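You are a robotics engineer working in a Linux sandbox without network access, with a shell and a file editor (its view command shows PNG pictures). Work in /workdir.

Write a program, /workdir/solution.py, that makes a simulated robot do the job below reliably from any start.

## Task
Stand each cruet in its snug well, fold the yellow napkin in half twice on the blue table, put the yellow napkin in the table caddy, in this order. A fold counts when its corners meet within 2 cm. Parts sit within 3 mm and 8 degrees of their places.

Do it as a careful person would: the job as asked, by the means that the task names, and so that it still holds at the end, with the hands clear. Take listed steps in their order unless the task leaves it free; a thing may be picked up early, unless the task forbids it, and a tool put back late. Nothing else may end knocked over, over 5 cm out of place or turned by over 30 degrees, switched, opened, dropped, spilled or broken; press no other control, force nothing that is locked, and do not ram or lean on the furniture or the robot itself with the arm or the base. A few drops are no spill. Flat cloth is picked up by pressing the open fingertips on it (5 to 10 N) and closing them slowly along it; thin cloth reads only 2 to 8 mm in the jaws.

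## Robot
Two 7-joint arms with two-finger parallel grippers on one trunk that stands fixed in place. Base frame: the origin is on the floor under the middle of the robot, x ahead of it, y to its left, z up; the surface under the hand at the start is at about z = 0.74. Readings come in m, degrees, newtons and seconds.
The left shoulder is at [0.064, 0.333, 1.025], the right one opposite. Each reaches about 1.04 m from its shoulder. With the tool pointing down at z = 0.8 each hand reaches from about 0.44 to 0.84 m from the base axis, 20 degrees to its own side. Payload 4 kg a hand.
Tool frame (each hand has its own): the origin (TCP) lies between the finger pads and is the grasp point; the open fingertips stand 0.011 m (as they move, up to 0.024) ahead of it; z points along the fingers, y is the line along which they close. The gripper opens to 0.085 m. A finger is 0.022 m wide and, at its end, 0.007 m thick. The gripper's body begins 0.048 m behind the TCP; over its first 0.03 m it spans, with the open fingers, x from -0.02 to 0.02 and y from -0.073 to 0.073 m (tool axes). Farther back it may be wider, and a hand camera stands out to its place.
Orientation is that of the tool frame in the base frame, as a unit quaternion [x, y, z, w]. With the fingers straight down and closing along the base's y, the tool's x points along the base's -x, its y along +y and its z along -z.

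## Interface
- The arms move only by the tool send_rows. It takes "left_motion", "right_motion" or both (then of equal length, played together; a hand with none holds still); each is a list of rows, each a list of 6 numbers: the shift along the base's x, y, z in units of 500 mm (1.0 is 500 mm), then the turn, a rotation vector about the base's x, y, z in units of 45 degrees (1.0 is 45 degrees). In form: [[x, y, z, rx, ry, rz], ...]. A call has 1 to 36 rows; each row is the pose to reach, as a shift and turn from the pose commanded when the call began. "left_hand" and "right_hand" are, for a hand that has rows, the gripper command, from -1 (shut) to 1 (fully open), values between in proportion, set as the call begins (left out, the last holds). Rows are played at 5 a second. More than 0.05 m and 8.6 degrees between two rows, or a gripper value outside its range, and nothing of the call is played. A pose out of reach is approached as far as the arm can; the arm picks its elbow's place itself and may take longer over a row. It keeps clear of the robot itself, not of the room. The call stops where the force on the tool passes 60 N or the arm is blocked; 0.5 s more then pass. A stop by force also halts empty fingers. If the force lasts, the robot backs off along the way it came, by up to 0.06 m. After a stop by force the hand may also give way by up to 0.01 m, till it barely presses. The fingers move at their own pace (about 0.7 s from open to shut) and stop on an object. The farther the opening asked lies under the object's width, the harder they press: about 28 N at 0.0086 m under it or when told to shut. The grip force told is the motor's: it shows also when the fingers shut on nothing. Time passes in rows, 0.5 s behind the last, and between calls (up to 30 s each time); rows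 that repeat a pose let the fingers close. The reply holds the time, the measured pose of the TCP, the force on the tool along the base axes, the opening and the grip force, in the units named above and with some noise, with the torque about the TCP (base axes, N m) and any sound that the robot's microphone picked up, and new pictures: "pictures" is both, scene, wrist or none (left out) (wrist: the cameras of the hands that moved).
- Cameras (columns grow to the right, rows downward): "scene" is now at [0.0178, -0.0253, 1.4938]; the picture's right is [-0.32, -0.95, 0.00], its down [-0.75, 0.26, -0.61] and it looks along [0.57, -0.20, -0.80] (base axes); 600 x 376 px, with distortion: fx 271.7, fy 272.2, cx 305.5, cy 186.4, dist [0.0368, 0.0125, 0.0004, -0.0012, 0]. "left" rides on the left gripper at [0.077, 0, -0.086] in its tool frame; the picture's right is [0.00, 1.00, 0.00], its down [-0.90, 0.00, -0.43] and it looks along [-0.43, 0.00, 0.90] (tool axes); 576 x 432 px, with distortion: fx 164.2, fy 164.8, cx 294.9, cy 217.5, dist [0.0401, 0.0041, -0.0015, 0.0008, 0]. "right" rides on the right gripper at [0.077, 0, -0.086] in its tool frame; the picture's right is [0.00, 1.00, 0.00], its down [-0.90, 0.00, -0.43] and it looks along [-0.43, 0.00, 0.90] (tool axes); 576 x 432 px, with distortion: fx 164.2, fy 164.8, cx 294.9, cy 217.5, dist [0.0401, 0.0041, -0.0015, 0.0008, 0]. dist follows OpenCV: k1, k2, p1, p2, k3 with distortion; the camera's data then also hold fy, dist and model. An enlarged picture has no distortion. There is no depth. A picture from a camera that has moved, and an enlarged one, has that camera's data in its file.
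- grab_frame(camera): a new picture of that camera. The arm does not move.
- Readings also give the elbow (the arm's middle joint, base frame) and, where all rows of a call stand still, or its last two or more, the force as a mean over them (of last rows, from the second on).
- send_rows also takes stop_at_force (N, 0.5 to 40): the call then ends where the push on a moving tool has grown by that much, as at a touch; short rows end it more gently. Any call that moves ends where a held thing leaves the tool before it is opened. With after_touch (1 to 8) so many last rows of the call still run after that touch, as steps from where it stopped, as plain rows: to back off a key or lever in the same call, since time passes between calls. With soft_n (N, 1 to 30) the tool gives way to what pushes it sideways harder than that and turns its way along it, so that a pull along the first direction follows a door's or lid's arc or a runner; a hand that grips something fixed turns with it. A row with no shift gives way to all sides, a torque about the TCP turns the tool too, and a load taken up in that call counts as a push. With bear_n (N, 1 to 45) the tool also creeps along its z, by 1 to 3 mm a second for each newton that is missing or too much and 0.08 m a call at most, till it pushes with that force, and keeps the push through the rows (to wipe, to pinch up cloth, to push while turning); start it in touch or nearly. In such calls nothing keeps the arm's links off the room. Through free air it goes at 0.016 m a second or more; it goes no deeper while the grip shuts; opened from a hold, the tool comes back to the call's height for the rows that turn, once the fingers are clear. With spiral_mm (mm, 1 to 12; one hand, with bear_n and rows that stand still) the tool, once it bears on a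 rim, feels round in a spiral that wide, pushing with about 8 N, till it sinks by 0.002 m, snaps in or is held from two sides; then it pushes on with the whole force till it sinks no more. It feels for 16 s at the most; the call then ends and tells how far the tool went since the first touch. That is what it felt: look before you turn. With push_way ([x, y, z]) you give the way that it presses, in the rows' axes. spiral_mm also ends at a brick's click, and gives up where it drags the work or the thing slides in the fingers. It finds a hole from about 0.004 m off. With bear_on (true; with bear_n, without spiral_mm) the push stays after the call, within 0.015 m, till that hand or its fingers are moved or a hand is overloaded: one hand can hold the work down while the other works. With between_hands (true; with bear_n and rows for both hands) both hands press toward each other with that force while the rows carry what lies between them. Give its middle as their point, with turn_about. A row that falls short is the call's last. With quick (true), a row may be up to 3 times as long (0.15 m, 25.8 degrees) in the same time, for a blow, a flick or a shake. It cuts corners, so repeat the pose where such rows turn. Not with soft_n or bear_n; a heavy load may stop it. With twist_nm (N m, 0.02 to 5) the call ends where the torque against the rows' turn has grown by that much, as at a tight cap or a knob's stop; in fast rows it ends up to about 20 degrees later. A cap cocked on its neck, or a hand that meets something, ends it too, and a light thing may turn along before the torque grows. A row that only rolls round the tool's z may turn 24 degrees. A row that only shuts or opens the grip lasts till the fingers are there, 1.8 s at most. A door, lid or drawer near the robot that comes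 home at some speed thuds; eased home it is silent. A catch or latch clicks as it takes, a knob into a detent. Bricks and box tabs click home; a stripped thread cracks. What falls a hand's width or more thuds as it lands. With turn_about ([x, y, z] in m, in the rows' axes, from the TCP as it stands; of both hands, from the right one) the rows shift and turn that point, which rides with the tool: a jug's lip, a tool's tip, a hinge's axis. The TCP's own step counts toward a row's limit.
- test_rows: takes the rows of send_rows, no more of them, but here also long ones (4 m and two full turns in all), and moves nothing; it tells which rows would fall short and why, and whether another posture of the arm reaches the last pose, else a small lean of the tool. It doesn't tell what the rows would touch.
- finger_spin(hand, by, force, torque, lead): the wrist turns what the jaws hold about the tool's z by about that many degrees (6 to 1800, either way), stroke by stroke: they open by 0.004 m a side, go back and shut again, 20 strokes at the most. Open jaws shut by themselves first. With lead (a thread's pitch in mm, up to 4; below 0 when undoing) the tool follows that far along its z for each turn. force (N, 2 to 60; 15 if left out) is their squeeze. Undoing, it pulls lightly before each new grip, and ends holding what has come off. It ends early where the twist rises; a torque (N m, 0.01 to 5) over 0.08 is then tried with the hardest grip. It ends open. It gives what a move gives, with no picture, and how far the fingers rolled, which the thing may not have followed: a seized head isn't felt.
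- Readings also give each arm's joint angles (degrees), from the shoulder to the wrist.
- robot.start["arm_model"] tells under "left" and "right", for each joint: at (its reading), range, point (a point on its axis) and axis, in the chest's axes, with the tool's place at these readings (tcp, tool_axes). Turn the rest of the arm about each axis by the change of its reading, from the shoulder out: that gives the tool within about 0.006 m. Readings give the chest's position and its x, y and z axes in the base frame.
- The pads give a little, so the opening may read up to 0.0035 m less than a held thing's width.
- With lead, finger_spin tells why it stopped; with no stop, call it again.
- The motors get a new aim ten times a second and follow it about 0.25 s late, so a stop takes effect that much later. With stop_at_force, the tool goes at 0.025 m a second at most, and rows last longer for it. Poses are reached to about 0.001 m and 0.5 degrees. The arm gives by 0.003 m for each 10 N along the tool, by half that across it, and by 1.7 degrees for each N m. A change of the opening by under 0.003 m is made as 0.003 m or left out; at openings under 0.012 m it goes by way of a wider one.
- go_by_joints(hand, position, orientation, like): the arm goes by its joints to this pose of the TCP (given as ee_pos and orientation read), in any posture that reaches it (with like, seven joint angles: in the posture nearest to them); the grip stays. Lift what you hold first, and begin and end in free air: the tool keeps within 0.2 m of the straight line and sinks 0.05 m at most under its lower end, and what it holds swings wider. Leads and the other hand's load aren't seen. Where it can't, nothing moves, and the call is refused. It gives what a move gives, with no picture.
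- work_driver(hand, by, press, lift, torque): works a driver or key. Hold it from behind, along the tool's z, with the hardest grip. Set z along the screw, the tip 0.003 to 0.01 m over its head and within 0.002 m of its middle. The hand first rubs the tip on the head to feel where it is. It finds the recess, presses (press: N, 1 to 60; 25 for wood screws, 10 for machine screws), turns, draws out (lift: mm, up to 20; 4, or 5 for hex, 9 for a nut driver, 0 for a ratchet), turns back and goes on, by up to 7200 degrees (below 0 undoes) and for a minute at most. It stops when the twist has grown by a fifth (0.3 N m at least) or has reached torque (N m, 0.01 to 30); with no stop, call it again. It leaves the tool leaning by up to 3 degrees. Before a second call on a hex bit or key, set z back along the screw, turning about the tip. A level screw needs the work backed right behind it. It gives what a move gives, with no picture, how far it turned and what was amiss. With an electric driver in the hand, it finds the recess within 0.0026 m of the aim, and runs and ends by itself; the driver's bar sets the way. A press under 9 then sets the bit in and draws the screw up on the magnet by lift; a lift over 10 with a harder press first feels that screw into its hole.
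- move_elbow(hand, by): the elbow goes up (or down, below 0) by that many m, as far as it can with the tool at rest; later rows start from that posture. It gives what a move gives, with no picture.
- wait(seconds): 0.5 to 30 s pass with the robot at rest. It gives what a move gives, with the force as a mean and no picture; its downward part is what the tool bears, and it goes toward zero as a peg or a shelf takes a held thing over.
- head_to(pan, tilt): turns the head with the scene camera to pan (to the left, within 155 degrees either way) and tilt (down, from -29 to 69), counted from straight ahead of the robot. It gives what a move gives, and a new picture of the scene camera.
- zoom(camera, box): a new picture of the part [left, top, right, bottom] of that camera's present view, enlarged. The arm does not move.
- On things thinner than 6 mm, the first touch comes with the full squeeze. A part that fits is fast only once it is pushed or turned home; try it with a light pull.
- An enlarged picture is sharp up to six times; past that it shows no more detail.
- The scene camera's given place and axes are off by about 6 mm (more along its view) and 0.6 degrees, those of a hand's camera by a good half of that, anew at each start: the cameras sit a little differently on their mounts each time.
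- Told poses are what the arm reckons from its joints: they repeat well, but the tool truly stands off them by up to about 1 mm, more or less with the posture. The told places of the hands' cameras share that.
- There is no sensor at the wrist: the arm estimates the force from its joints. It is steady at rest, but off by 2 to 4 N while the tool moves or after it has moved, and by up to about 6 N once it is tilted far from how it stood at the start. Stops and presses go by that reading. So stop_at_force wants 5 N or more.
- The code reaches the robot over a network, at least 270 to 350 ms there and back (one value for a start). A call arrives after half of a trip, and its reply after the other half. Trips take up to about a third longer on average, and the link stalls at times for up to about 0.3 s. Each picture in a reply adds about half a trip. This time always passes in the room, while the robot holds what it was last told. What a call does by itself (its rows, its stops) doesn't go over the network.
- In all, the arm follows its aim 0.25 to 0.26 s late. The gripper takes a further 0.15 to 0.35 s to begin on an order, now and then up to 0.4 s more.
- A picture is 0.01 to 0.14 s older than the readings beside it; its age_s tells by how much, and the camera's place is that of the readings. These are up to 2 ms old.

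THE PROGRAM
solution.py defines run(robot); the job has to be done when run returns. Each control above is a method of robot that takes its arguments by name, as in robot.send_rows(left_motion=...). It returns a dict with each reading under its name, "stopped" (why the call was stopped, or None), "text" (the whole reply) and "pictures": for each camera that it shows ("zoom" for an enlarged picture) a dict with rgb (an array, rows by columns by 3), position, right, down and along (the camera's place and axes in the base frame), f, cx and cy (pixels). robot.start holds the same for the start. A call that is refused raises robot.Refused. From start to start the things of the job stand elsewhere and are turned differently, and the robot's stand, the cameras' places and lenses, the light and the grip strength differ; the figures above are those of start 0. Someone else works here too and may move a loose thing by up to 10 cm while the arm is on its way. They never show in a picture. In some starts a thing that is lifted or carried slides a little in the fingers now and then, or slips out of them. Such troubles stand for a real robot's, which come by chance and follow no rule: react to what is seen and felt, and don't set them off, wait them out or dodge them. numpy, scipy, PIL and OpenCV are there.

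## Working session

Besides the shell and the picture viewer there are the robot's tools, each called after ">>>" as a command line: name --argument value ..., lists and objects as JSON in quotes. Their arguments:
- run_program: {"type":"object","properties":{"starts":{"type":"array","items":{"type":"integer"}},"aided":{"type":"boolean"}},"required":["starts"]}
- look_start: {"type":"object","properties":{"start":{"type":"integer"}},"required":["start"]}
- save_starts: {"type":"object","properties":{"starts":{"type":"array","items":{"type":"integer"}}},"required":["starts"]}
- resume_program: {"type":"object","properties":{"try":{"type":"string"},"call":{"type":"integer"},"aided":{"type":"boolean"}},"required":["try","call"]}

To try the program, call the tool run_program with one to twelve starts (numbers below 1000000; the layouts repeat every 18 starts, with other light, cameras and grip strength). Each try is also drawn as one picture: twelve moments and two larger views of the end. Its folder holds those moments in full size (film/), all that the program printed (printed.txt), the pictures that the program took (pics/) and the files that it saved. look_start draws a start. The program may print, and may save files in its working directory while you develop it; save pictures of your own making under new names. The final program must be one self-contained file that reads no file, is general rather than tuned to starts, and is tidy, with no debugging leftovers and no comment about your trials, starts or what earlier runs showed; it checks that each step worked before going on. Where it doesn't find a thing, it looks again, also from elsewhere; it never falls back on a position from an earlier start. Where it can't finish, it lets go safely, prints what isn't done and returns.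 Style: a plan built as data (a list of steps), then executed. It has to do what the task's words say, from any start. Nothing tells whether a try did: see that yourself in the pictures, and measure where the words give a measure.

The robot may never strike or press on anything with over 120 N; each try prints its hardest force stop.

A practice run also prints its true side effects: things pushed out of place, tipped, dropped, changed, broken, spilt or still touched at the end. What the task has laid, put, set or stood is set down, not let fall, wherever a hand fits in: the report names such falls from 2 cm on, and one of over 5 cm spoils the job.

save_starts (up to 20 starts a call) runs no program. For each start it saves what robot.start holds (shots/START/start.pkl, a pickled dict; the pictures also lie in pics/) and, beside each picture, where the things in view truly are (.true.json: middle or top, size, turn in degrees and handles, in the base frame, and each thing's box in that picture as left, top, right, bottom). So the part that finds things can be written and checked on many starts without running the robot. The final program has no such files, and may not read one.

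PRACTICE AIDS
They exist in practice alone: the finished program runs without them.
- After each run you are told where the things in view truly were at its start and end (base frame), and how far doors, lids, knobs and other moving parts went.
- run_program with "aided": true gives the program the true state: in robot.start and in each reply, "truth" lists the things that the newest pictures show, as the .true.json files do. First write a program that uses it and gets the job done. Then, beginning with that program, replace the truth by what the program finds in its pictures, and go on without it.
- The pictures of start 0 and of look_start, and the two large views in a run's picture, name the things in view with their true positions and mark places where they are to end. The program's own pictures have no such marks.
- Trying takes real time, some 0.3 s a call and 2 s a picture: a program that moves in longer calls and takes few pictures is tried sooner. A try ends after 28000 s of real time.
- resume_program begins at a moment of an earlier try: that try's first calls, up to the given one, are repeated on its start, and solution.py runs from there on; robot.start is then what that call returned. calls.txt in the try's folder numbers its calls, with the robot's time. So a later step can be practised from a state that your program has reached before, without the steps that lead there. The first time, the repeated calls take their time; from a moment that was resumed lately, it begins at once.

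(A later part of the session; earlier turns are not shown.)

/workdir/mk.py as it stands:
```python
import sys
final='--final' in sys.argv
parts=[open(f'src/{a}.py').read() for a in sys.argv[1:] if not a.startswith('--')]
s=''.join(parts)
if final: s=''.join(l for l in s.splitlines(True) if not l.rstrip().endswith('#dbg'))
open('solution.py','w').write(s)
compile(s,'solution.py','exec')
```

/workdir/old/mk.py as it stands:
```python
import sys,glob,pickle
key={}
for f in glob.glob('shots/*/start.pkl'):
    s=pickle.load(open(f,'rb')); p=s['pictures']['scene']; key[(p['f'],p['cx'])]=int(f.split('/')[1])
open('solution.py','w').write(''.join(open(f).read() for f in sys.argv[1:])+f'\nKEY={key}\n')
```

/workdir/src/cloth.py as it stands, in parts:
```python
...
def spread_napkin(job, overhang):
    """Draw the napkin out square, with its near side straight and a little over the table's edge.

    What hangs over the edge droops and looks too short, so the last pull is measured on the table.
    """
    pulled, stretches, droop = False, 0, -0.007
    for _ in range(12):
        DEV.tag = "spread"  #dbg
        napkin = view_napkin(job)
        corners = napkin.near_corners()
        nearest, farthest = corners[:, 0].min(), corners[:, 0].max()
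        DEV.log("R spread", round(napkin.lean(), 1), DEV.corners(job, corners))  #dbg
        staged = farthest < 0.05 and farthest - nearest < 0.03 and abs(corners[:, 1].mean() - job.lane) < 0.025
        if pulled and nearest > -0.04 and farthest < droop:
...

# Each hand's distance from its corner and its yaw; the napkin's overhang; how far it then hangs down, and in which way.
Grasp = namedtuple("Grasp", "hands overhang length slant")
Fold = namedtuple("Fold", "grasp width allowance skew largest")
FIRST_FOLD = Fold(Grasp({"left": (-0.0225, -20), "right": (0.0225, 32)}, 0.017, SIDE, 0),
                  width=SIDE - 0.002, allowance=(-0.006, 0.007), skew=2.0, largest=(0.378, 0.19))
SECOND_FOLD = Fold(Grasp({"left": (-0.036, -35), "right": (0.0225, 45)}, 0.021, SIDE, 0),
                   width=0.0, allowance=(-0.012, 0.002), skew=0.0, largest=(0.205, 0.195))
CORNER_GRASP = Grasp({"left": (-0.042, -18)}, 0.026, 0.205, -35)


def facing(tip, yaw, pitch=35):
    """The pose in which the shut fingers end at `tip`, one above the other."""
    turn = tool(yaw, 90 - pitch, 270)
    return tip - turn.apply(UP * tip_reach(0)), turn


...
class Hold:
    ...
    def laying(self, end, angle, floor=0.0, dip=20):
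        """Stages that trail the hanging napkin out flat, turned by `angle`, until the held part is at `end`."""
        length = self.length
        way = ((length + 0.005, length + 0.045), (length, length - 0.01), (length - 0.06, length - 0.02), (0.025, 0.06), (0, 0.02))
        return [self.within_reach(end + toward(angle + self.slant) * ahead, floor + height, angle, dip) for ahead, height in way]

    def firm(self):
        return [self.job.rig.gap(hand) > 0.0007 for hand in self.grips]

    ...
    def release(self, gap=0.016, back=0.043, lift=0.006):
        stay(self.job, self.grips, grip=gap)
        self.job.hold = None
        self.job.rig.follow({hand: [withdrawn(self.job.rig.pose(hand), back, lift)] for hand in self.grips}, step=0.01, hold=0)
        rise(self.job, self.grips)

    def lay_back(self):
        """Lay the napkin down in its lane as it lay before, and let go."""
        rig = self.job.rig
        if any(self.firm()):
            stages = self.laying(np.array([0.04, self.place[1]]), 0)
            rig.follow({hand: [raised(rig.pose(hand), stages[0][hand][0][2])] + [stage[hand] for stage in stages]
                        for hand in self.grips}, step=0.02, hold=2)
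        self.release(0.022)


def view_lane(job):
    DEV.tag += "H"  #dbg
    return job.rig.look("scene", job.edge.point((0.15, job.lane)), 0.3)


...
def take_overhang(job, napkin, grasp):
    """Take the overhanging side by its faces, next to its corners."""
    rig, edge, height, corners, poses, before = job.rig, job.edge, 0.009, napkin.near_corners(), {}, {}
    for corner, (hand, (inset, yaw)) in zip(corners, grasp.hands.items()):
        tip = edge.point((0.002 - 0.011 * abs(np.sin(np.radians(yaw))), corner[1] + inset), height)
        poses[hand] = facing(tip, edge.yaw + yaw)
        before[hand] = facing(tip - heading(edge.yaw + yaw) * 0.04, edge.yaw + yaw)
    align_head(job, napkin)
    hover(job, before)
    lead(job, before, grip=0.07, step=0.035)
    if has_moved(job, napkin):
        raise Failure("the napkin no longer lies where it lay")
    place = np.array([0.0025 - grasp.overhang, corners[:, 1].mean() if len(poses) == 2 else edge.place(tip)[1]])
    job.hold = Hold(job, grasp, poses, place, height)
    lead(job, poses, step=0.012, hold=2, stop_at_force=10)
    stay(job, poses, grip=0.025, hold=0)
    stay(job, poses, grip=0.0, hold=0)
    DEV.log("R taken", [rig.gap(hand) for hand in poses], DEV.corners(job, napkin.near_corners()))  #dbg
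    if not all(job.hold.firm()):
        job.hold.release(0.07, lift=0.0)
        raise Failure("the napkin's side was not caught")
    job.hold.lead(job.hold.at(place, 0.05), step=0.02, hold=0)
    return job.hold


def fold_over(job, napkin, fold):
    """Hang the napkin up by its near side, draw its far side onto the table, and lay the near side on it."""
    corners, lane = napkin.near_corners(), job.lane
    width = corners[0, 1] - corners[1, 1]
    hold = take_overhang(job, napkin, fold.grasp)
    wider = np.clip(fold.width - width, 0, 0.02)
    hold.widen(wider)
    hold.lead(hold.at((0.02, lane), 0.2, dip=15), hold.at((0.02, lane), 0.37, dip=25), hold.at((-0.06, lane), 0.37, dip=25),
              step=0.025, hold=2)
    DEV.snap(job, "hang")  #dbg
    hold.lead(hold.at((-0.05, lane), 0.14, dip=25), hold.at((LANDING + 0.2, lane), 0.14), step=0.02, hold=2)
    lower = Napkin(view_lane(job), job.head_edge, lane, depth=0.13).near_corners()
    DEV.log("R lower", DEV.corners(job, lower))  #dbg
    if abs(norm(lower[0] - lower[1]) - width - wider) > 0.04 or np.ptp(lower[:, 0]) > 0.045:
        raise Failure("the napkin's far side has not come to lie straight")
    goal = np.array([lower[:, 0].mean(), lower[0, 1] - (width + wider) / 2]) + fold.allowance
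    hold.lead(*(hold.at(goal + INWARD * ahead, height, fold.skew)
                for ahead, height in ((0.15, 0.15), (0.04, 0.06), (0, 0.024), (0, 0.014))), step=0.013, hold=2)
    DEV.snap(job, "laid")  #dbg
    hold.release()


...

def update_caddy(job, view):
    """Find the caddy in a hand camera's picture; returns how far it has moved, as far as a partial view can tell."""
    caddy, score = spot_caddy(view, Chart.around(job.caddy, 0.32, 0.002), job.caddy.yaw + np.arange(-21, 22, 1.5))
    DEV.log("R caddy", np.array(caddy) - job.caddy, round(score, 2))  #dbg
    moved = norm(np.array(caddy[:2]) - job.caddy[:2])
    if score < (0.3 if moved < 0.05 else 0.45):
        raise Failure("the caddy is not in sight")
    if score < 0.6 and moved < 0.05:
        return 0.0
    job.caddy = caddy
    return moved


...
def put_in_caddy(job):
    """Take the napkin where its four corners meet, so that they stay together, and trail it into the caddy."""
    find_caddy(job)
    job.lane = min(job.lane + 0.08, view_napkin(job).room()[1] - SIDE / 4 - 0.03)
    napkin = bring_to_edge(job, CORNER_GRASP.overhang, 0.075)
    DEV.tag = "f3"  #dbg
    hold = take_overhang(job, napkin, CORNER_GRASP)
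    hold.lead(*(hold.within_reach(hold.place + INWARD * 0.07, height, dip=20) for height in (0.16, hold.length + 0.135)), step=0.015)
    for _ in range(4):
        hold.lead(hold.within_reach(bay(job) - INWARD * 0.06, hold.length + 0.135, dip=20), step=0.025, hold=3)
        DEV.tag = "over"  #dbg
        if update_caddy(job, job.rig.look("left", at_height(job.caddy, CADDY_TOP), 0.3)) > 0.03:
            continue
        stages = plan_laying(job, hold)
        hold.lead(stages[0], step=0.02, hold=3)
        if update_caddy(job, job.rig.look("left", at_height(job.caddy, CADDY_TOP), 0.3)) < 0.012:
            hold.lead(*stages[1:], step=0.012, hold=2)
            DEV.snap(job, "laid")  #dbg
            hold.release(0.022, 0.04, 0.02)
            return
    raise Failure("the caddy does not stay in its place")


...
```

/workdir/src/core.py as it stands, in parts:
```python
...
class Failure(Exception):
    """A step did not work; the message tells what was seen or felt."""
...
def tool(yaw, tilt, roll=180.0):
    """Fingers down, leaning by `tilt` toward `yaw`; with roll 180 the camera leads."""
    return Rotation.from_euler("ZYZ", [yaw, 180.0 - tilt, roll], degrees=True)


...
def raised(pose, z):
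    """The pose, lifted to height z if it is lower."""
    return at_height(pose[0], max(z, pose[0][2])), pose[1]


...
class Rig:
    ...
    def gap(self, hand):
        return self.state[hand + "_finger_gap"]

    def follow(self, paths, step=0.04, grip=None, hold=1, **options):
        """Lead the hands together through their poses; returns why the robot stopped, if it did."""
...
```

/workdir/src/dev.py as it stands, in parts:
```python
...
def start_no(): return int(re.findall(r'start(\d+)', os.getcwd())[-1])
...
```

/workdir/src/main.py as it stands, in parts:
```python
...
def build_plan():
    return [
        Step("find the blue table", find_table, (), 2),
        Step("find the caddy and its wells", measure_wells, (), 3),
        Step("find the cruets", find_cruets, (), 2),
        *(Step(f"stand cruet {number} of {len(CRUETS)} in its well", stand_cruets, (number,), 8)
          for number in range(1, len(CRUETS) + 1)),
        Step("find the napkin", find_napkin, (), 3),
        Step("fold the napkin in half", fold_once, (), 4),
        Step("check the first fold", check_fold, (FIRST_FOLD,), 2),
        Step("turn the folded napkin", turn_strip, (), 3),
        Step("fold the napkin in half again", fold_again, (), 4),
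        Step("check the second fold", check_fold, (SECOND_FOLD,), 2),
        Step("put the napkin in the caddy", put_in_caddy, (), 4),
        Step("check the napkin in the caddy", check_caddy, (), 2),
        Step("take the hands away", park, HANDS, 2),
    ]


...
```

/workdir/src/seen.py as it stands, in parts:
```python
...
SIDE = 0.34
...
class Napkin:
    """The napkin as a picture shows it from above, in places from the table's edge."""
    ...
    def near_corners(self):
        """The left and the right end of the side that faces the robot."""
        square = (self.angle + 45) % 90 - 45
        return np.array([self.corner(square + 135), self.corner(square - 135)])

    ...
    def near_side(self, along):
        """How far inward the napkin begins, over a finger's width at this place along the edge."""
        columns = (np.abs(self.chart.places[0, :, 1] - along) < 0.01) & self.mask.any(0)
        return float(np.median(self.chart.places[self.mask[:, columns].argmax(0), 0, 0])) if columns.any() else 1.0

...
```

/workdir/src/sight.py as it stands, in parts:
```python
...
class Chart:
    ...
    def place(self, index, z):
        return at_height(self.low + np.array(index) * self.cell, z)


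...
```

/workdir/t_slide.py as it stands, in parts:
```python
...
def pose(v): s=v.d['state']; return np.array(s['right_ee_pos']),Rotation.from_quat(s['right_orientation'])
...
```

```bash
cd /workdir && python - <<'E'
s=open('src/cloth.py').read()
def rep(a,b,n=1):
    global s
    assert s.count(a)>=1,a
    s=s.replace(a,b)
rep("pulled, stretches, droop = False, 0, -0.007","pulled, stretches, droop = False, 0, -0.011")
rep('''# Each hand's distance from its corner and its yaw; the napkin's overhang; how far it then hangs down, and in which way.''',
    '''# Each hand's distance from its corner, its yaw and its roll; the napkin's overhang; how far it then hangs down, and which way.''')
rep('''FIRST_FOLD = Fold(Grasp({"left": (-0.0225, -20), "right": (0.0225, 32)}, 0.017, SIDE, 0),
                  width=SIDE - 0.002, allowance=(-0.006, 0.007), skew=2.0, largest=(0.378, 0.19))
SECOND_FOLD = Fold(Grasp({"left": (-0.036, -35), "right": (0.0225, 45)}, 0.021, SIDE, 0),
                   width=0.0, allowance=(-0.012, 0.002), skew=0.0, largest=(0.205, 0.195))
CORNER_GRASP = Grasp({"left": (-0.042, -18)}, 0.026, 0.205, -35)''',
'''FIRST_FOLD = Fold(Grasp({"left": (-0.0225, -20, 270), "right": (0.0225, 32, 270)}, 0.017, SIDE, 0),
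                  width=SIDE - 0.002, allowance=(-0.008, 0.007), skew=2.0, largest=(0.378, 0.19))
SECOND_FOLD = Fold(Grasp({"left": (-0.03, -35, 248), "right": (0.0225, 45, 270)}, 0.021, SIDE, 0),
                   width=0.0, allowance=(-0.015, 0.001), skew=0.0, largest=(0.205, 0.195))
CORNER_GRASP = Grasp({"left": (-0.042, -18, 270)}, 0.026, 0.205, -35)''')
rep('''def facing(tip, yaw, pitch=35):
    """The pose in which the shut fingers end at `tip`, one above the other."""
    turn = tool(yaw, 90 - pitch, 270)''','''def facing(tip, yaw, roll):
    """The pose in which the shut fingers end at `tip`, one above the other."""
    turn = tool(yaw, 55, roll)''')
rep('''    def firm(self):
        return [self.job.rig.gap(hand) > 0.0007 for hand in self.grips]''','''    def firm(self, least=0.0007):
        return [self.job.rig.gap(hand) > least for hand in self.grips]''')
rep('''        rig = self.job.rig
        if any(self.firm()):
            stages = self.laying(np.array([0.04, self.place[1]]), 0)
            rig.follow({hand: [raised(rig.pose(hand), stages[0][hand][0][2])] + [stage[hand] for stage in stages]
                        for hand in self.grips}, step=0.02, hold=2)
        self.release(0.022)''','''        rig, stages = self.job.rig, self.laying(np.array([0.04, self.place[1]]), 0)
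        for stage in [{hand: raised(rig.pose(hand), p[2]) for hand, (p, _) in stages[0].items()}] + stages:
            for _ in range(3):
                if not any(self.firm()) or not rig.follow({hand: [pose] for hand, pose in stage.items()}, step=0.02, hold=0):
                    break
        self.release(0.022)''')
rep('''    for corner, (hand, (inset, yaw)) in zip''','''    for corner, (hand, (inset, yaw, roll)) in zip''')
rep('''facing(tip, edge.yaw + yaw)''','''facing(tip, edge.yaw + yaw, roll)''')
rep('''* 0.04, edge.yaw + yaw)''','''* 0.04, edge.yaw + yaw, roll)''')
rep('''    if not all(job.hold.firm()):
        job.hold.release(0.07''','''    if not all(job.hold.firm(0.0011)):
        job.hold.release(0.07''')
rep('''    lower = Napkin(view_lane(job), job.head_edge, lane, depth=0.13).near_corners()
''','''    lying = Napkin(view_lane(job), job.head_edge, lane, depth=0.13)
    lower = lying.near_corners()
''')
rep('''    goal = np.array([lower[:, 0].mean(), lower[0, 1] - (width + wider) / 2]) + fold.allowance
''','''    inward = np.mean([lying.near_side(along) for along in np.linspace(lower[0, 1] - 0.02, lower[1, 1] + 0.02, 7)])
    goal = np.array([inward, lower[0, 1] - (width + wider) / 2]) + fold.allowance
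''')
rep('''def update_caddy(job, view):
    """Find the caddy in a hand camera's picture; returns how far it has moved, as far as a partial view can tell."""
''','''def update_caddy(job, view, partial=False):
    """Find the caddy in a hand camera's picture; returns how far it has moved, as far as that view can tell."""
''')
rep('''    if score < (0.3 if moved < 0.05 else 0.45):
        raise Failure("the caddy is not in sight")
    if score < 0.6 and moved < 0.05:
        return 0.0
''','''    if not partial and score < (0.3 if moved < 0.05 else 0.45):
        raise Failure("the caddy is not in sight")
    if score < (0.6 if moved < 0.05 or partial else 0.45):
        return 0.0
''')
rep('''CADDY_TOP), 0.3)) < 0.012:''','''CADDY_TOP), 0.3), partial=True) < 0.012:''')
open('src/cloth.py','w').write(s)
s=open('src/main.py').read()
rep('fold_once, (), 4)','fold_once, (), 5)')
open('src/main.py','w').write(s)
E
cat > src/x15.py <<'E'
_v = start_no() // 18 % 3
FIRST_FOLD = FIRST_FOLD._replace(skew=(2, 4, 2)[_v], allowance=(-0.008, (0.007, 0.007, 0.004)[_v]))
SECOND_FOLD.grasp.hands["left"] = ((-0.024, -35, 248), (-0.03, -35, 248), (-0.03, -35, 238))[_v]
CORNER_GRASP.hands["left"] = (-0.042, -18, (270, 259, 259)[_v])
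E
python mk.py core dev sight seen cruets cloth main x11 x15 && echo ok; python -c "print([(s,s%18,s//18%3) for s in (327,328,332,339,345,346,350,357,363,364,368,375)])"
```

```text
ok
[(327, 3, 0), (328, 4, 0), (332, 8, 0), (339, 15, 0), (345, 3, 1), (346, 4, 1), (350, 8, 1), (357, 15, 1), (363, 3, 2), (364, 4, 2), (368, 8, 2), (375, 15, 2)]
```

>>> run_program --starts '[327,328,332,339,345,346,350,357,363,364,368,375]' --aided true

```text
start 327: the program ran to its end; ended at 444 s after 155 calls; force stops 0; side effects: none; picture: runs/036_start327/film.png
truly, at the start (base frame, m): table caddy middle [0.658, -0.035, 0.753], turned 12.0 degrees; oil cruet middle [0.68, -0.675, 0.798], turned -97.0 degrees; vinegar cruet middle [0.659, -0.766, 0.793], turned -76.0 degrees; mustard cruet middle [0.6, -0.666, 0.776], turned -97.0 degrees; salt cruet middle [0.505, -0.65, 0.782], turned -77.0 degrees; pepper cruet middle [0.628, -0.608, 0.773], turned 49.0 degrees; herb cruet middle [0.511, -0.736, 0.776], turned -97.0 degrees; yellow napkin middle [0.602, -0.414, 0.749], its own corners [[0.707, -0.247, 0.741], [0.565, -0.273, 0.741], [0.477, -0.578, 0.741], [0.65, -0.547, 0.741]], 47% lying open; blue table top [0.763, -0.36, 0.74], turned -90.0 degrees; table caddy top [0.665, -0.068, 0.747], turned 12.0 degrees; cork tray middle [0.596, -0.706, 0.747], turned -97.0 degrees
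truly, at the end (base frame, m): table caddy middle [0.658, -0.035, 0.753], turned 12.0 degrees; oil cruet middle [0.68, -0.675, 0.798], turned -97.0 degrees; vinegar cruet middle [0.659, -0.766, 0.793], turned -76.0 degrees; mustard cruet middle [0.6, -0.666, 0.776], turned -97.0 degrees; salt cruet middle [0.505, -0.65, 0.782], turned -77.0 degrees; pepper cruet middle [0.628, -0.608, 0.773], turned 49.0 degrees; herb cruet middle [0.511, -0.736, 0.776], turned -97.0 degrees; yellow napkin middle [0.656, -0.068, 0.75], its own corners [[0.558, -0.009, 0.748], [0.565, -0.009, 0.748], [0.564, -0.002, 0.752], [0.565, -0.009, 0.75]], 27% lying open; blue table top [0.763, -0.36, 0.74], turned -90.0 degrees; table caddy top [0.665, -0.068, 0.747], turned 12.0 degrees
truly, parts that move: radio tuning knob turns from 0 (shut) to 270 (open) degrees: 0 at the start, 0 to 0 on the way, 0 at the end
fold [357, 171] c1-c0 [8, 0, 0] c2-c3 [-8, -2, 4]
fold [184, 180] c1-c0 [5, -2, -1] c2-c3 [-3, 7, 3] c3-c0 [4, 0, 1] spread 11
fold [179, 176] c1-c0 [7, 0, 0] c2-c3 [-1, 7, 2] c3-c0 [7, 0, 2] spread 10
Done: the cruets stand in their wells and the folded napkin lies in the caddy.

start 328: the program ran to its end; ended at 643 s after 258 calls; force stops 0; side effects: none; picture: runs/036_start328/film.png
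truly, at the start (base frame, m): table caddy middle [0.666, 0.079, 0.753], turned -94.0 degrees; oil cruet middle [0.708, -0.57, 0.798], turned -90.0 degrees; vinegar cruet middle [0.616, -0.654, 0.793], turned -71.0 degrees; mustard cruet middle [0.601, -0.578, 0.776], turned 17.0 degrees; salt cruet middle [0.775, -0.702, 0.776], turned -100.0 degrees; pepper cruet middle [0.7, -0.647, 0.779], turned -110.0 degrees; herb cruet middle [0.506, -0.512, 0.77], turned 63.0 degrees; yellow napkin middle [0.591, -0.334, 0.749], its own corners [[0.703, -0.172, 0.741], [0.56, -0.191, 0.741], [0.459, -0.492, 0.741], [0.631, -0.468, 0.741]], 47% lying open; blue table top [0.813, -0.26, 0.74], turned -90.0 degrees; table caddy top [0.633, 0.081, 0.747], turned -94.0 degrees
truly, at the end (base frame, m): table caddy middle [0.666, 0.079, 0.753], turned -94.0 degrees; oil cruet middle [0.708, -0.57, 0.798], turned -90.0 degrees; vinegar cruet middle [0.616, -0.654, 0.793], turned -71.0 degrees; mustard cruet middle [0.601, -0.578, 0.776], turned 17.0 degrees; salt cruet middle [0.775, -0.702, 0.776], turned -100.0 degrees; pepper cruet middle [0.7, -0.647, 0.779], turned -110.0 degrees; herb cruet middle [0.506, -0.512, 0.77], turned 63.0 degrees; yellow napkin middle [0.621, -0.319, 0.743], its own corners [[0.817, -0.358, 0.741], [0.771, -0.188, 0.741], [0.437, -0.207, 0.741], [0.559, -0.385, 0.741]], 64% lying open; blue table top [0.813, -0.26, 0.74], turned -90.0 degrees; table caddy top [0.633, 0.081, 0.747], turned -94.0 degrees; cork tray middle [0.628, -0.61, 0.747], turned -90.0 degrees
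fold [355, 170] c1-c0 [7, -3, 1] c2-c3 [-4, -4, 1]
fold the napkin in half again: the napkin's far side has not come to lie straight
fold the napkin in half again: the napkin's far side has not come to lie straight
fold the napkin in half again: the napkin does not come to lie at the table's edge
fold the napkin in half again: the napkin does not come to lie at the table's edge
Not done: fold the napkin in half again; check the second fold; put the napkin in the caddy; check the napkin in the caddy

start 332: the program ran to its end; ended at 795 s after 268 calls; force stops 0; side effects: none; picture: runs/036_start332/film.png
truly, at the start (base frame, m): table caddy middle [0.663, 0.056, 0.753], turned -89.0 degrees; oil cruet middle [0.712, -0.573, 0.798], turned -18.0 degrees; vinegar cruet middle [0.655, -0.641, 0.793], turned -103.0 degrees; mustard cruet middle [0.616, -0.579, 0.776], turned 133.0 degrees; salt cruet middle [0.51, -0.562, 0.782], turned -61.0 degrees; pepper cruet middle [0.521, -0.606, 0.779], turned -160.0 degrees; herb cruet middle [0.562, -0.647, 0.776], turned -74.0 degrees; yellow napkin middle [0.64, -0.369, 0.753], its own corners [[0.714, -0.186, 0.741], [0.578, -0.238, 0.741], [0.584, -0.543, 0.747], [0.73, -0.485, 0.755]], 43% lying open; blue table top [0.813, -0.26, 0.74], turned -90.0 degrees; table caddy top [0.629, 0.055, 0.747], turned -89.0 degrees; cork tray middle [0.628, -0.587, 0.747], turned -74.0 degrees
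truly, at the end (base frame, m): table caddy middle [0.663, 0.056, 0.753], turned -89.0 degrees; oil cruet middle [0.712, -0.573, 0.798], turned -18.0 degrees; vinegar cruet middle [0.655, -0.641, 0.793], turned -103.0 degrees; mustard cruet middle [0.616, -0.579, 0.776], turned 133.0 degrees; salt cruet middle [0.51, -0.562, 0.782], turned -61.0 degrees; pepper cruet middle [0.521, -0.606, 0.779], turned -160.0 degrees; herb cruet middle [0.562, -0.647, 0.776], turned -74.0 degrees; yellow napkin middle [0.624, 0.051, 0.751], its own corners [[0.539, 0.132, 0.748], [0.55, 0.131, 0.748], [0.546, 0.135, 0.749], [0.543, 0.122, 0.75]], 26% lying open; blue table top [0.813, -0.26, 0.74], turned -90.0 degrees; table caddy top [0.629, 0.055, 0.747], turned -89.0 degrees
fold the napkin in half: the napkin's side was not caught
fold the napkin in half: the napkin's side was not caught
fold [357, 172] c1-c0 [-4, 0, 0] c2-c3 [-8, -1, 0]
fold [179, 178] c1-c0 [11, -3, 0] c2-c3 [0, 15, -1] c3-c0 [2, -11, 1] spread 15
fold [177, 174] c1-c0 [11, -1, 0] c2-c3 [3, 13, -1] c3-c0 [4, -10, 2] spread 13
Done: the cruets stand in their wells and the folded napkin lies in the caddy.

start 339: the program ran to its end; ended at 467 s after 164 calls; force stops 0; side effects: none; picture: runs/036_start339/film.png
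truly, at the start (base frame, m): table caddy middle [0.616, 0.079, 0.753], turned 82.0 degrees; oil cruet middle [0.708, -0.57, 0.798], turned -90.0 degrees; vinegar cruet middle [0.723, -0.654, 0.793], turned -103.0 degrees; mustard cruet middle [0.628, -0.57, 0.776], turned -90.0 degrees; salt cruet middle [0.628, -0.65, 0.782], turned -90.0 degrees; pepper cruet middle [0.582, -0.668, 0.779], turned -164.0 degrees; herb cruet middle [0.729, -0.512, 0.77], turned -23.0 degrees; yellow napkin middle [0.652, -0.314, 0.749], its own corners [[0.757, -0.147, 0.741], [0.614, -0.173, 0.741], [0.527, -0.478, 0.741], [0.699, -0.447, 0.741]], 47% lying open; blue table top [0.813, -0.26, 0.74], turned -90.0 degrees; table caddy top [0.649, 0.075, 0.747], turned 82.0 degrees; cork tray middle [0.628, -0.61, 0.747], turned -90.0 degrees
truly, at the end (base frame, m): table caddy middle [0.616, 0.079, 0.753], turned 82.0 degrees; oil cruet middle [0.708, -0.57, 0.798], turned -90.0 degrees; vinegar cruet middle [0.723, -0.654, 0.793], turned -103.0 degrees; mustard cruet middle [0.628, -0.57, 0.776], turned -90.0 degrees; salt cruet middle [0.628, -0.65, 0.782], turned -90.0 degrees; pepper cruet middle [0.582, -0.668, 0.779], turned -164.0 degrees; herb cruet middle [0.729, -0.512, 0.77], turned -23.0 degrees; yellow napkin middle [0.66, 0.087, 0.75], its own corners [[0.75, 0.16, 0.748], [0.748, 0.149, 0.748], [0.747, 0.153, 0.754], [0.746, 0.153, 0.749]], 26% lying open; blue table top [0.813, -0.26, 0.74], turned -90.0 degrees; table caddy top [0.649, 0.075, 0.747], turned 82.0 degrees
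truly, parts that move: radio tuning knob turns from 0 (shut) to 270 (open) degrees: 0 at the start, 0 to 0 on the way, 0 at the end; radio volume knob turns from 0 (shut) to 270 (open) degrees: 0 at the start, 0 to 0 on the way, 0 at the end
fold [354, 173] c1-c0 [9, -3, 1] c2-c3 [-4, -2, 9]
fold [180, 177] c1-c0 [12, -4, 0] c2-c3 [-1, 3, 5] c3-c0 [3, -2, 1] spread 13
fold [179, 171] c1-c0 [-2, -11, 0] c2-c3 [1, 0, 5] c3-c0 [-4, -7, 1] spread 11
Done: the cruets stand in their wells and the folded napkin lies in the caddy.

start 345: the program ran to its end; ended at 439 s after 155 calls; force stops 0; side effects: none; picture: runs/036_start345/film.png
truly, at the start (base frame, m): table caddy middle [0.658, -0.036, 0.753], turned 12.0 degrees; oil cruet middle [0.679, -0.676, 0.798], turned -97.0 degrees; vinegar cruet middle [0.659, -0.766, 0.793], turned -76.0 degrees; mustard cruet middle [0.6, -0.666, 0.776], turned -97.0 degrees; salt cruet middle [0.505, -0.65, 0.782], turned -77.0 degrees; pepper cruet middle [0.628, -0.609, 0.773], turned 49.0 degrees; herb cruet middle [0.511, -0.736, 0.776], turned -97.0 degrees; yellow napkin middle [0.602, -0.414, 0.749], its own corners [[0.707, -0.247, 0.741], [0.564, -0.273, 0.741], [0.477, -0.578, 0.741], [0.649, -0.547, 0.741]], 47% lying open; blue table top [0.763, -0.36, 0.74], turned -90.0 degrees; table caddy top [0.665, -0.068, 0.747], turned 12.0 degrees; cork tray middle [0.595, -0.706, 0.747], turned -97.0 degrees
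truly, at the end (base frame, m): table caddy middle [0.658, -0.036, 0.753], turned 12.0 degrees; oil cruet middle [0.679, -0.676, 0.798], turned -97.0 degrees; vinegar cruet middle [0.659, -0.766, 0.793], turned -76.0 degrees; mustard cruet middle [0.6, -0.666, 0.776], turned -97.0 degrees; salt cruet middle [0.505, -0.65, 0.782], turned -77.0 degrees; pepper cruet middle [0.628, -0.609, 0.773], turned 49.0 degrees; herb cruet middle [0.511, -0.736, 0.776], turned -97.0 degrees; yellow napkin middle [0.656, -0.067, 0.75], its own corners [[0.556, -0.005, 0.749], [0.567, -0.005, 0.748], [0.564, -0.003, 0.751], [0.567, -0.001, 0.749]], 27% lying open; blue table top [0.763, -0.36, 0.74], turned -90.0 degrees; table caddy top [0.665, -0.068, 0.747], turned 12.0 degrees
truly, parts that move: radio tuning knob turns from 0 (shut) to 270 (open) degrees: 0 at the start, 0 to 0 on the way, 0 at the end
fold [353, 173] c1-c0 [9, -4, 1] c2-c3 [0, -5, 4]
fold [180, 179] c1-c0 [12, -2, 0] c2-c3 [-5, 2, 2] c3-c0 [6, 0, 1] spread 12
fold [189, 177] c1-c0 [11, 0, -1] c2-c3 [-3, -2, 2] c3-c0 [11, 4, 0] spread 12
Done: the cruets stand in their wells and the folded napkin lies in the caddy.

start 346: the program ran to its end; ended at 426 s after 157 calls; force stops 0; side effects: none; picture: runs/036_start346/film.png
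truly, at the start (base frame, m): table caddy middle [0.666, 0.079, 0.753], turned -94.0 degrees; oil cruet middle [0.708, -0.57, 0.798], turned -90.0 degrees; vinegar cruet middle [0.616, -0.654, 0.793], turned -71.0 degrees; mustard cruet middle [0.601, -0.578, 0.776], turned 17.0 degrees; salt cruet middle [0.775, -0.702, 0.776], turned -100.0 degrees; pepper cruet middle [0.7, -0.647, 0.779], turned -110.0 degrees; herb cruet middle [0.506, -0.512, 0.77], turned 63.0 degrees; yellow napkin middle [0.591, -0.334, 0.749], its own corners [[0.703, -0.172, 0.741], [0.56, -0.191, 0.741], [0.46, -0.492, 0.741], [0.632, -0.468, 0.741]], 47% lying open; blue table top [0.813, -0.26, 0.74], turned -90.0 degrees; table caddy top [0.633, 0.082, 0.747], turned -94.0 degrees; cork tray middle [0.628, -0.61, 0.747], turned -90.0 degrees
truly, at the end (base frame, m): table caddy middle [0.666, 0.079, 0.753], turned -94.0 degrees; oil cruet middle [0.708, -0.57, 0.798], turned -90.0 degrees; vinegar cruet middle [0.616, -0.654, 0.793], turned -71.0 degrees; mustard cruet middle [0.601, -0.578, 0.776], turned 17.0 degrees; salt cruet middle [0.775, -0.702, 0.776], turned -100.0 degrees; pepper cruet middle [0.7, -0.647, 0.779], turned -110.0 degrees; herb cruet middle [0.506, -0.512, 0.77], turned 63.0 degrees; yellow napkin middle [0.624, 0.086, 0.754], its own corners [[0.55, 0.169, 0.748], [0.564, 0.169, 0.748], [0.555, 0.173, 0.758], [0.561, 0.167, 0.75]], 25% lying open; blue table top [0.813, -0.26, 0.74], turned -90.0 degrees; table caddy top [0.633, 0.082, 0.747], turned -94.0 degrees
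fold [350, 171] c1-c0 [8, -4, 1] c2-c3 [1, -3, 0]
fold [187, 180] c1-c0 [13, -1, -1] c2-c3 [-8, 4, 9] c3-c0 [10, 0, 1] spread 16
fold [193, 173] c1-c0 [14, 0, 0] c2-c3 [-6, 6, 8] c3-c0 [11, -2, 2] spread 14
Done: the cruets stand in their wells and the folded napkin lies in the caddy.

start 350: the program ran to its end; ended at 646 s after 226 calls; force stops 0; side effects: none; picture: runs/036_start350/film.png
truly, at the start (base frame, m): table caddy middle [0.663, 0.056, 0.753], turned -89.0 degrees; oil cruet middle [0.712, -0.573, 0.798], turned -18.0 degrees; vinegar cruet middle [0.655, -0.641, 0.793], turned -103.0 degrees; mustard cruet middle [0.616, -0.579, 0.776], turned 133.0 degrees; salt cruet middle [0.51, -0.562, 0.782], turned -61.0 degrees; pepper cruet middle [0.521, -0.606, 0.779], turned -160.0 degrees; herb cruet middle [0.562, -0.647, 0.776], turned -74.0 degrees; yellow napkin middle [0.64, -0.369, 0.753], its own corners [[0.714, -0.186, 0.741], [0.578, -0.238, 0.741], [0.584, -0.543, 0.747], [0.73, -0.485, 0.755]], 43% lying open; blue table top [0.813, -0.26, 0.74], turned -90.0 degrees; table caddy top [0.629, 0.055, 0.747], turned -89.0 degrees; cork tray middle [0.628, -0.587, 0.747], turned -74.0 degrees
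truly, at the end (base frame, m): table caddy middle [0.663, 0.056, 0.753], turned -89.0 degrees; oil cruet middle [0.712, -0.573, 0.798], turned -18.0 degrees; vinegar cruet middle [0.655, -0.641, 0.793], turned -103.0 degrees; mustard cruet middle [0.616, -0.579, 0.776], turned 133.0 degrees; salt cruet middle [0.51, -0.562, 0.782], turned -61.0 degrees; pepper cruet middle [0.521, -0.606, 0.779], turned -160.0 degrees; herb cruet middle [0.562, -0.647, 0.776], turned -74.0 degrees; yellow napkin middle [0.622, 0.054, 0.751], its own corners [[0.536, 0.132, 0.748], [0.547, 0.133, 0.748], [0.548, 0.137, 0.749], [0.55, 0.139, 0.748]], 27% lying open; blue table top [0.813, -0.26, 0.74], turned -90.0 degrees; table caddy top [0.629, 0.055, 0.747], turned -89.0 degrees
fold the napkin in half: the napkin's side was not caught
fold [349, 170] c1-c0 [0, -6, 0] c2-c3 [5, -5, 2]
fold [180, 177] c1-c0 [13, 0, 0] c2-c3 [-4, -1, 1] c3-c0 [8, 4, 0] spread 13
fold [176, 175] c1-c0 [11, 1, 0] c2-c3 [-2, -2, 1] c3-c0 [14, 7, 0] spread 16
Done: the cruets stand in their wells and the folded napkin lies in the caddy.

start 357: the program ran to its end; ended at 438 s after 155 calls; force stops 0; side effects: none; picture: runs/036_start357/film.png
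truly, at the start (base frame, m): table caddy middle [0.616, 0.079, 0.753], turned 82.0 degrees; oil cruet middle [0.708, -0.57, 0.798], turned -90.0 degrees; vinegar cruet middle [0.723, -0.654, 0.793], turned -103.0 degrees; mustard cruet middle [0.628, -0.57, 0.776], turned -90.0 degrees; salt cruet middle [0.628, -0.65, 0.782], turned -90.0 degrees; pepper cruet middle [0.582, -0.668, 0.779], turned -164.0 degrees; herb cruet middle [0.729, -0.512, 0.77], turned -23.0 degrees; yellow napkin middle [0.652, -0.314, 0.749], its own corners [[0.757, -0.147, 0.741], [0.614, -0.173, 0.741], [0.527, -0.478, 0.741], [0.699, -0.447, 0.741]], 47% lying open; blue table top [0.813, -0.26, 0.74], turned -90.0 degrees; table caddy top [0.649, 0.075, 0.747], turned 82.0 degrees
truly, at the end (base frame, m): table caddy middle [0.616, 0.079, 0.753], turned 82.0 degrees; oil cruet middle [0.708, -0.57, 0.798], turned -90.0 degrees; vinegar cruet middle [0.723, -0.654, 0.793], turned -103.0 degrees; mustard cruet middle [0.628, -0.57, 0.776], turned -90.0 degrees; salt cruet middle [0.628, -0.65, 0.782], turned -90.0 degrees; pepper cruet middle [0.582, -0.668, 0.779], turned -164.0 degrees; herb cruet middle [0.729, -0.512, 0.77], turned -23.0 degrees; yellow napkin middle [0.653, 0.08, 0.75], its own corners [[0.743, 0.155, 0.748], [0.74, 0.144, 0.748], [0.743, 0.147, 0.752], [0.744, 0.147, 0.75]], 27% lying open; blue table top [0.813, -0.26, 0.74], turned -90.0 degrees; table caddy top [0.649, 0.075, 0.747], turned 82.0 degrees
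truly, parts that move: radio tuning knob turns from 0 (shut) to 270 (open) degrees: 0 at the start, 0 to 0 on the way, 0 at the end; radio volume knob turns from 0 (shut) to 270 (open) degrees: 0 at the start, 0 to 0 on the way, 0 at the end
fold [353, 170] c1-c0 [8, -5, 1] c2-c3 [0, -4, 2]
fold [179, 176] c1-c0 [10, -5, 0] c2-c3 [-2, 3, 2] c3-c0 [4, 0, 1] spread 12
fold [178, 172] c1-c0 [-3, -11, 0] c2-c3 [-1, 0, 2] c3-c0 [1, -8, 2] spread 11
Done: the cruets stand in their wells and the folded napkin lies in the caddy.

start 363: the program ran to its end; ended at 442 s after 155 calls; force stops 0; side effects: none; picture: runs/036_start363/film.png
truly, at the start (base frame, m): table caddy middle [0.658, -0.036, 0.753], turned 12.0 degrees; oil cruet middle [0.679, -0.676, 0.798], turned -97.0 degrees; vinegar cruet middle [0.659, -0.766, 0.793], turned -76.0 degrees; mustard cruet middle [0.6, -0.666, 0.776], turned -97.0 degrees; salt cruet middle [0.505, -0.65, 0.782], turned -77.0 degrees; pepper cruet middle [0.628, -0.609, 0.773], turned 49.0 degrees; herb cruet middle [0.511, -0.736, 0.776], turned -97.0 degrees; yellow napkin middle [0.602, -0.414, 0.749], its own corners [[0.707, -0.247, 0.741], [0.564, -0.273, 0.741], [0.477, -0.578, 0.741], [0.649, -0.547, 0.741]], 47% lying open; blue table top [0.763, -0.36, 0.74], turned -90.0 degrees; table caddy top [0.665, -0.068, 0.747], turned 12.0 degrees; cork tray middle [0.595, -0.706, 0.747], turned -97.0 degrees
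truly, at the end (base frame, m): table caddy middle [0.658, -0.036, 0.753], turned 12.0 degrees; oil cruet middle [0.679, -0.676, 0.798], turned -97.0 degrees; vinegar cruet middle [0.659, -0.766, 0.793], turned -76.0 degrees; mustard cruet middle [0.6, -0.666, 0.776], turned -97.0 degrees; salt cruet middle [0.505, -0.65, 0.782], turned -77.0 degrees; pepper cruet middle [0.628, -0.609, 0.773], turned 49.0 degrees; herb cruet middle [0.511, -0.736, 0.776], turned -97.0 degrees; yellow napkin middle [0.658, -0.07, 0.754], its own corners [[0.562, -0.017, 0.772], [0.575, -0.028, 0.747], [0.568, -0.005, 0.77], [0.569, 0.001, 0.761]], 27% lying open; blue table top [0.763, -0.36, 0.74], turned -90.0 degrees; table caddy top [0.665, -0.068, 0.747], turned 12.0 degrees
truly, parts that move: radio tuning knob turns from 0 (shut) to 270 (open) degrees: 0 at the start, 0 to 0 on the way, 0 at the end
fold [353, 169] c1-c0 [5, -5, 1] c2-c3 [-1, -6, 4]
fold [183, 183] c1-c0 [16, 3, -1] c2-c3 [-7, -4, 3] c3-c0 [11, 14, -1] spread 18
fold [181, 175] c1-c0 [13, -11, -25] c2-c3 [-1, -6, 9] c3-c0 [7, 18, -11] spread 33
Done: the cruets stand in their wells and the folded napkin lies in the caddy.

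start 364: the program ran to its end; ended at 666 s after 244 calls; force stops 0; side effects: none; picture: runs/036_start364/film.png
truly, at the start (base frame, m): table caddy middle [0.666, 0.079, 0.753], turned -94.0 degrees; oil cruet middle [0.708, -0.57, 0.798], turned -90.0 degrees; vinegar cruet middle [0.616, -0.654, 0.793], turned -71.0 degrees; mustard cruet middle [0.601, -0.578, 0.776], turned 17.0 degrees; salt cruet middle [0.775, -0.702, 0.776], turned -100.0 degrees; pepper cruet middle [0.7, -0.647, 0.779], turned -110.0 degrees; herb cruet middle [0.506, -0.512, 0.77], turned 63.0 degrees; yellow napkin middle [0.591, -0.334, 0.749], its own corners [[0.703, -0.172, 0.741], [0.56, -0.191, 0.741], [0.459, -0.492, 0.741], [0.631, -0.468, 0.741]], 47% lying open; blue table top [0.813, -0.26, 0.74], turned -90.0 degrees; table caddy top [0.633, 0.081, 0.747], turned -94.0 degrees; cork tray middle [0.628, -0.61, 0.747], turned -90.0 degrees
truly, at the end (base frame, m): table caddy middle [0.666, 0.079, 0.753], turned -94.0 degrees; oil cruet middle [0.708, -0.57, 0.798], turned -90.0 degrees; vinegar cruet middle [0.616, -0.654, 0.793], turned -71.0 degrees; mustard cruet middle [0.601, -0.578, 0.776], turned 17.0 degrees; salt cruet middle [0.775, -0.702, 0.776], turned -100.0 degrees; pepper cruet middle [0.7, -0.647, 0.779], turned -110.0 degrees; herb cruet middle [0.506, -0.512, 0.77], turned 63.0 degrees; yellow napkin middle [0.646, -0.344, 0.746], its own corners [[0.779, -0.372, 0.741], [0.775, -0.211, 0.741], [0.492, -0.207, 0.747], [0.598, -0.303, 0.741]], 57% lying open; blue table top [0.813, -0.26, 0.74], turned -90.0 degrees; table caddy top [0.633, 0.081, 0.747], turned -94.0 degrees; cork tray middle [0.628, -0.61, 0.747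], turned -90.0 degrees
fold [353, 169] c1-c0 [7, -4, 1] c2-c3 [-1, -5, 1]
fold the napkin in half again: the napkin's far side has not come to lie straight
fold the napkin in half again: the napkin's far side has not come to lie straight
fold the napkin in half again: the napkin's far side has not come to lie straight
fold the napkin in half again: the napkin's far side has not come to lie straight
Not done: fold the napkin in half again; check the second fold; put the napkin in the caddy; check the napkin in the caddy

start 368: the program ran to its end; ended at 562 s after 199 calls; force stops 0; side effects: none; picture: runs/036_start368/film.png
truly, at the start (base frame, m): table caddy middle [0.663, 0.056, 0.753], turned -89.0 degrees; oil cruet middle [0.712, -0.573, 0.798], turned -18.0 degrees; vinegar cruet middle [0.655, -0.641, 0.793], turned -103.0 degrees; mustard cruet middle [0.616, -0.579, 0.776], turned 133.0 degrees; salt cruet middle [0.51, -0.562, 0.782], turned -61.0 degrees; pepper cruet middle [0.521, -0.606, 0.779], turned -160.0 degrees; herb cruet middle [0.562, -0.647, 0.776], turned -74.0 degrees; yellow napkin middle [0.64, -0.369, 0.753], its own corners [[0.714, -0.186, 0.741], [0.578, -0.238, 0.741], [0.584, -0.543, 0.747], [0.73, -0.485, 0.755]], 43% lying open; blue table top [0.813, -0.26, 0.74], turned -90.0 degrees; table caddy top [0.629, 0.055, 0.747], turned -89.0 degrees; cork tray middle [0.628, -0.587, 0.747], turned -74.0 degrees
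truly, at the end (base frame, m): table caddy middle [0.663, 0.056, 0.753], turned -89.0 degrees; oil cruet middle [0.712, -0.573, 0.798], turned -18.0 degrees; vinegar cruet middle [0.655, -0.641, 0.793], turned -103.0 degrees; mustard cruet middle [0.616, -0.579, 0.776], turned 133.0 degrees; salt cruet middle [0.51, -0.562, 0.782], turned -61.0 degrees; pepper cruet middle [0.521, -0.606, 0.779], turned -160.0 degrees; herb cruet middle [0.562, -0.647, 0.776], turned -74.0 degrees; yellow napkin middle [0.622, 0.053, 0.751], its own corners [[0.534, 0.131, 0.748], [0.547, 0.134, 0.748], [0.549, 0.141, 0.75], [0.551, 0.141, 0.75]], 27% lying open; blue table top [0.813, -0.26, 0.74], turned -90.0 degrees; table caddy top [0.629, 0.055, 0.747], turned -89.0 degrees
fold the napkin in half: the napkin's side was not caught
fold [348, 170] c1-c0 [5, -5, 1] c2-c3 [1, -3, 0]
fold [180, 178] c1-c0 [12, 0, 0] c2-c3 [-4, 0, 1] c3-c0 [10, 7, 1] spread 12
fold [177, 175] c1-c0 [13, 3, 0] c2-c3 [-2, 0, 0] c3-c0 [17, 10, 2] spread 20
Done: the cruets stand in their wells and the folded napkin lies in the caddy.

start 375: the program ran to its end; ended at 440 s after 157 calls; force stops 0; side effects: none; picture: runs/036_start375/film.png
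truly, at the start (base frame, m): table caddy middle [0.616, 0.079, 0.753], turned 82.0 degrees; oil cruet middle [0.708, -0.57, 0.798], turned -90.0 degrees; vinegar cruet middle [0.723, -0.654, 0.793], turned -103.0 degrees; mustard cruet middle [0.628, -0.57, 0.776], turned -90.0 degrees; salt cruet middle [0.628, -0.65, 0.782], turned -90.0 degrees; pepper cruet middle [0.582, -0.668, 0.779], turned -164.0 degrees; herb cruet middle [0.729, -0.512, 0.77], turned -23.0 degrees; yellow napkin middle [0.652, -0.314, 0.749], its own corners [[0.757, -0.147, 0.741], [0.614, -0.173, 0.741], [0.527, -0.478, 0.741], [0.699, -0.447, 0.741]], 47% lying open; blue table top [0.813, -0.26, 0.74], turned -90.0 degrees; table caddy top [0.649, 0.075, 0.747], turned 82.0 degrees; cork tray middle [0.628, -0.61, 0.747], turned -90.0 degrees
truly, at the end (base frame, m): table caddy middle [0.616, 0.079, 0.753], turned 82.0 degrees; oil cruet middle [0.708, -0.57, 0.798], turned -90.0 degrees; vinegar cruet middle [0.723, -0.654, 0.793], turned -103.0 degrees; mustard cruet middle [0.628, -0.57, 0.776], turned -90.0 degrees; salt cruet middle [0.628, -0.65, 0.782], turned -90.0 degrees; pepper cruet middle [0.582, -0.668, 0.779], turned -164.0 degrees; herb cruet middle [0.729, -0.512, 0.77], turned -23.0 degrees; yellow napkin middle [0.64, 0.062, 0.755], its own corners [[0.553, -0.012, 0.748], [0.581, -0.003, 0.747], [0.549, 0.0, 0.751], [0.542, 0.004, 0.748]], 26% lying open; blue table top [0.813, -0.26, 0.74], turned -90.0 degrees; table caddy top [0.649, 0.075, 0.747], turned 82.0 degrees
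truly, parts that move: radio tuning knob turns from 0 (shut) to 270 (open) degrees: 0 at the start, 0 to 0 on the way, 0 at the end; radio volume knob turns from 0 (shut) to 270 (open) degrees: 0 at the start, 0 to 0 on the way, 0 at the end
fold [348, 170] c1-c0 [6, -6, 1] c2-c3 [1, -5, 4]
fold [184, 181] c1-c0 [15, 3, -1] c2-c3 [-4, -3, 6] c3-c0 [7, 7, -1] spread 15
fold [178, 171] c1-c0 [28, 9, -1] c2-c3 [7, -4, 3] c3-c0 [-11, 16, 0] spread 40
Done: the cruets stand in their wells and the folded napkin lies in the caddy.
```

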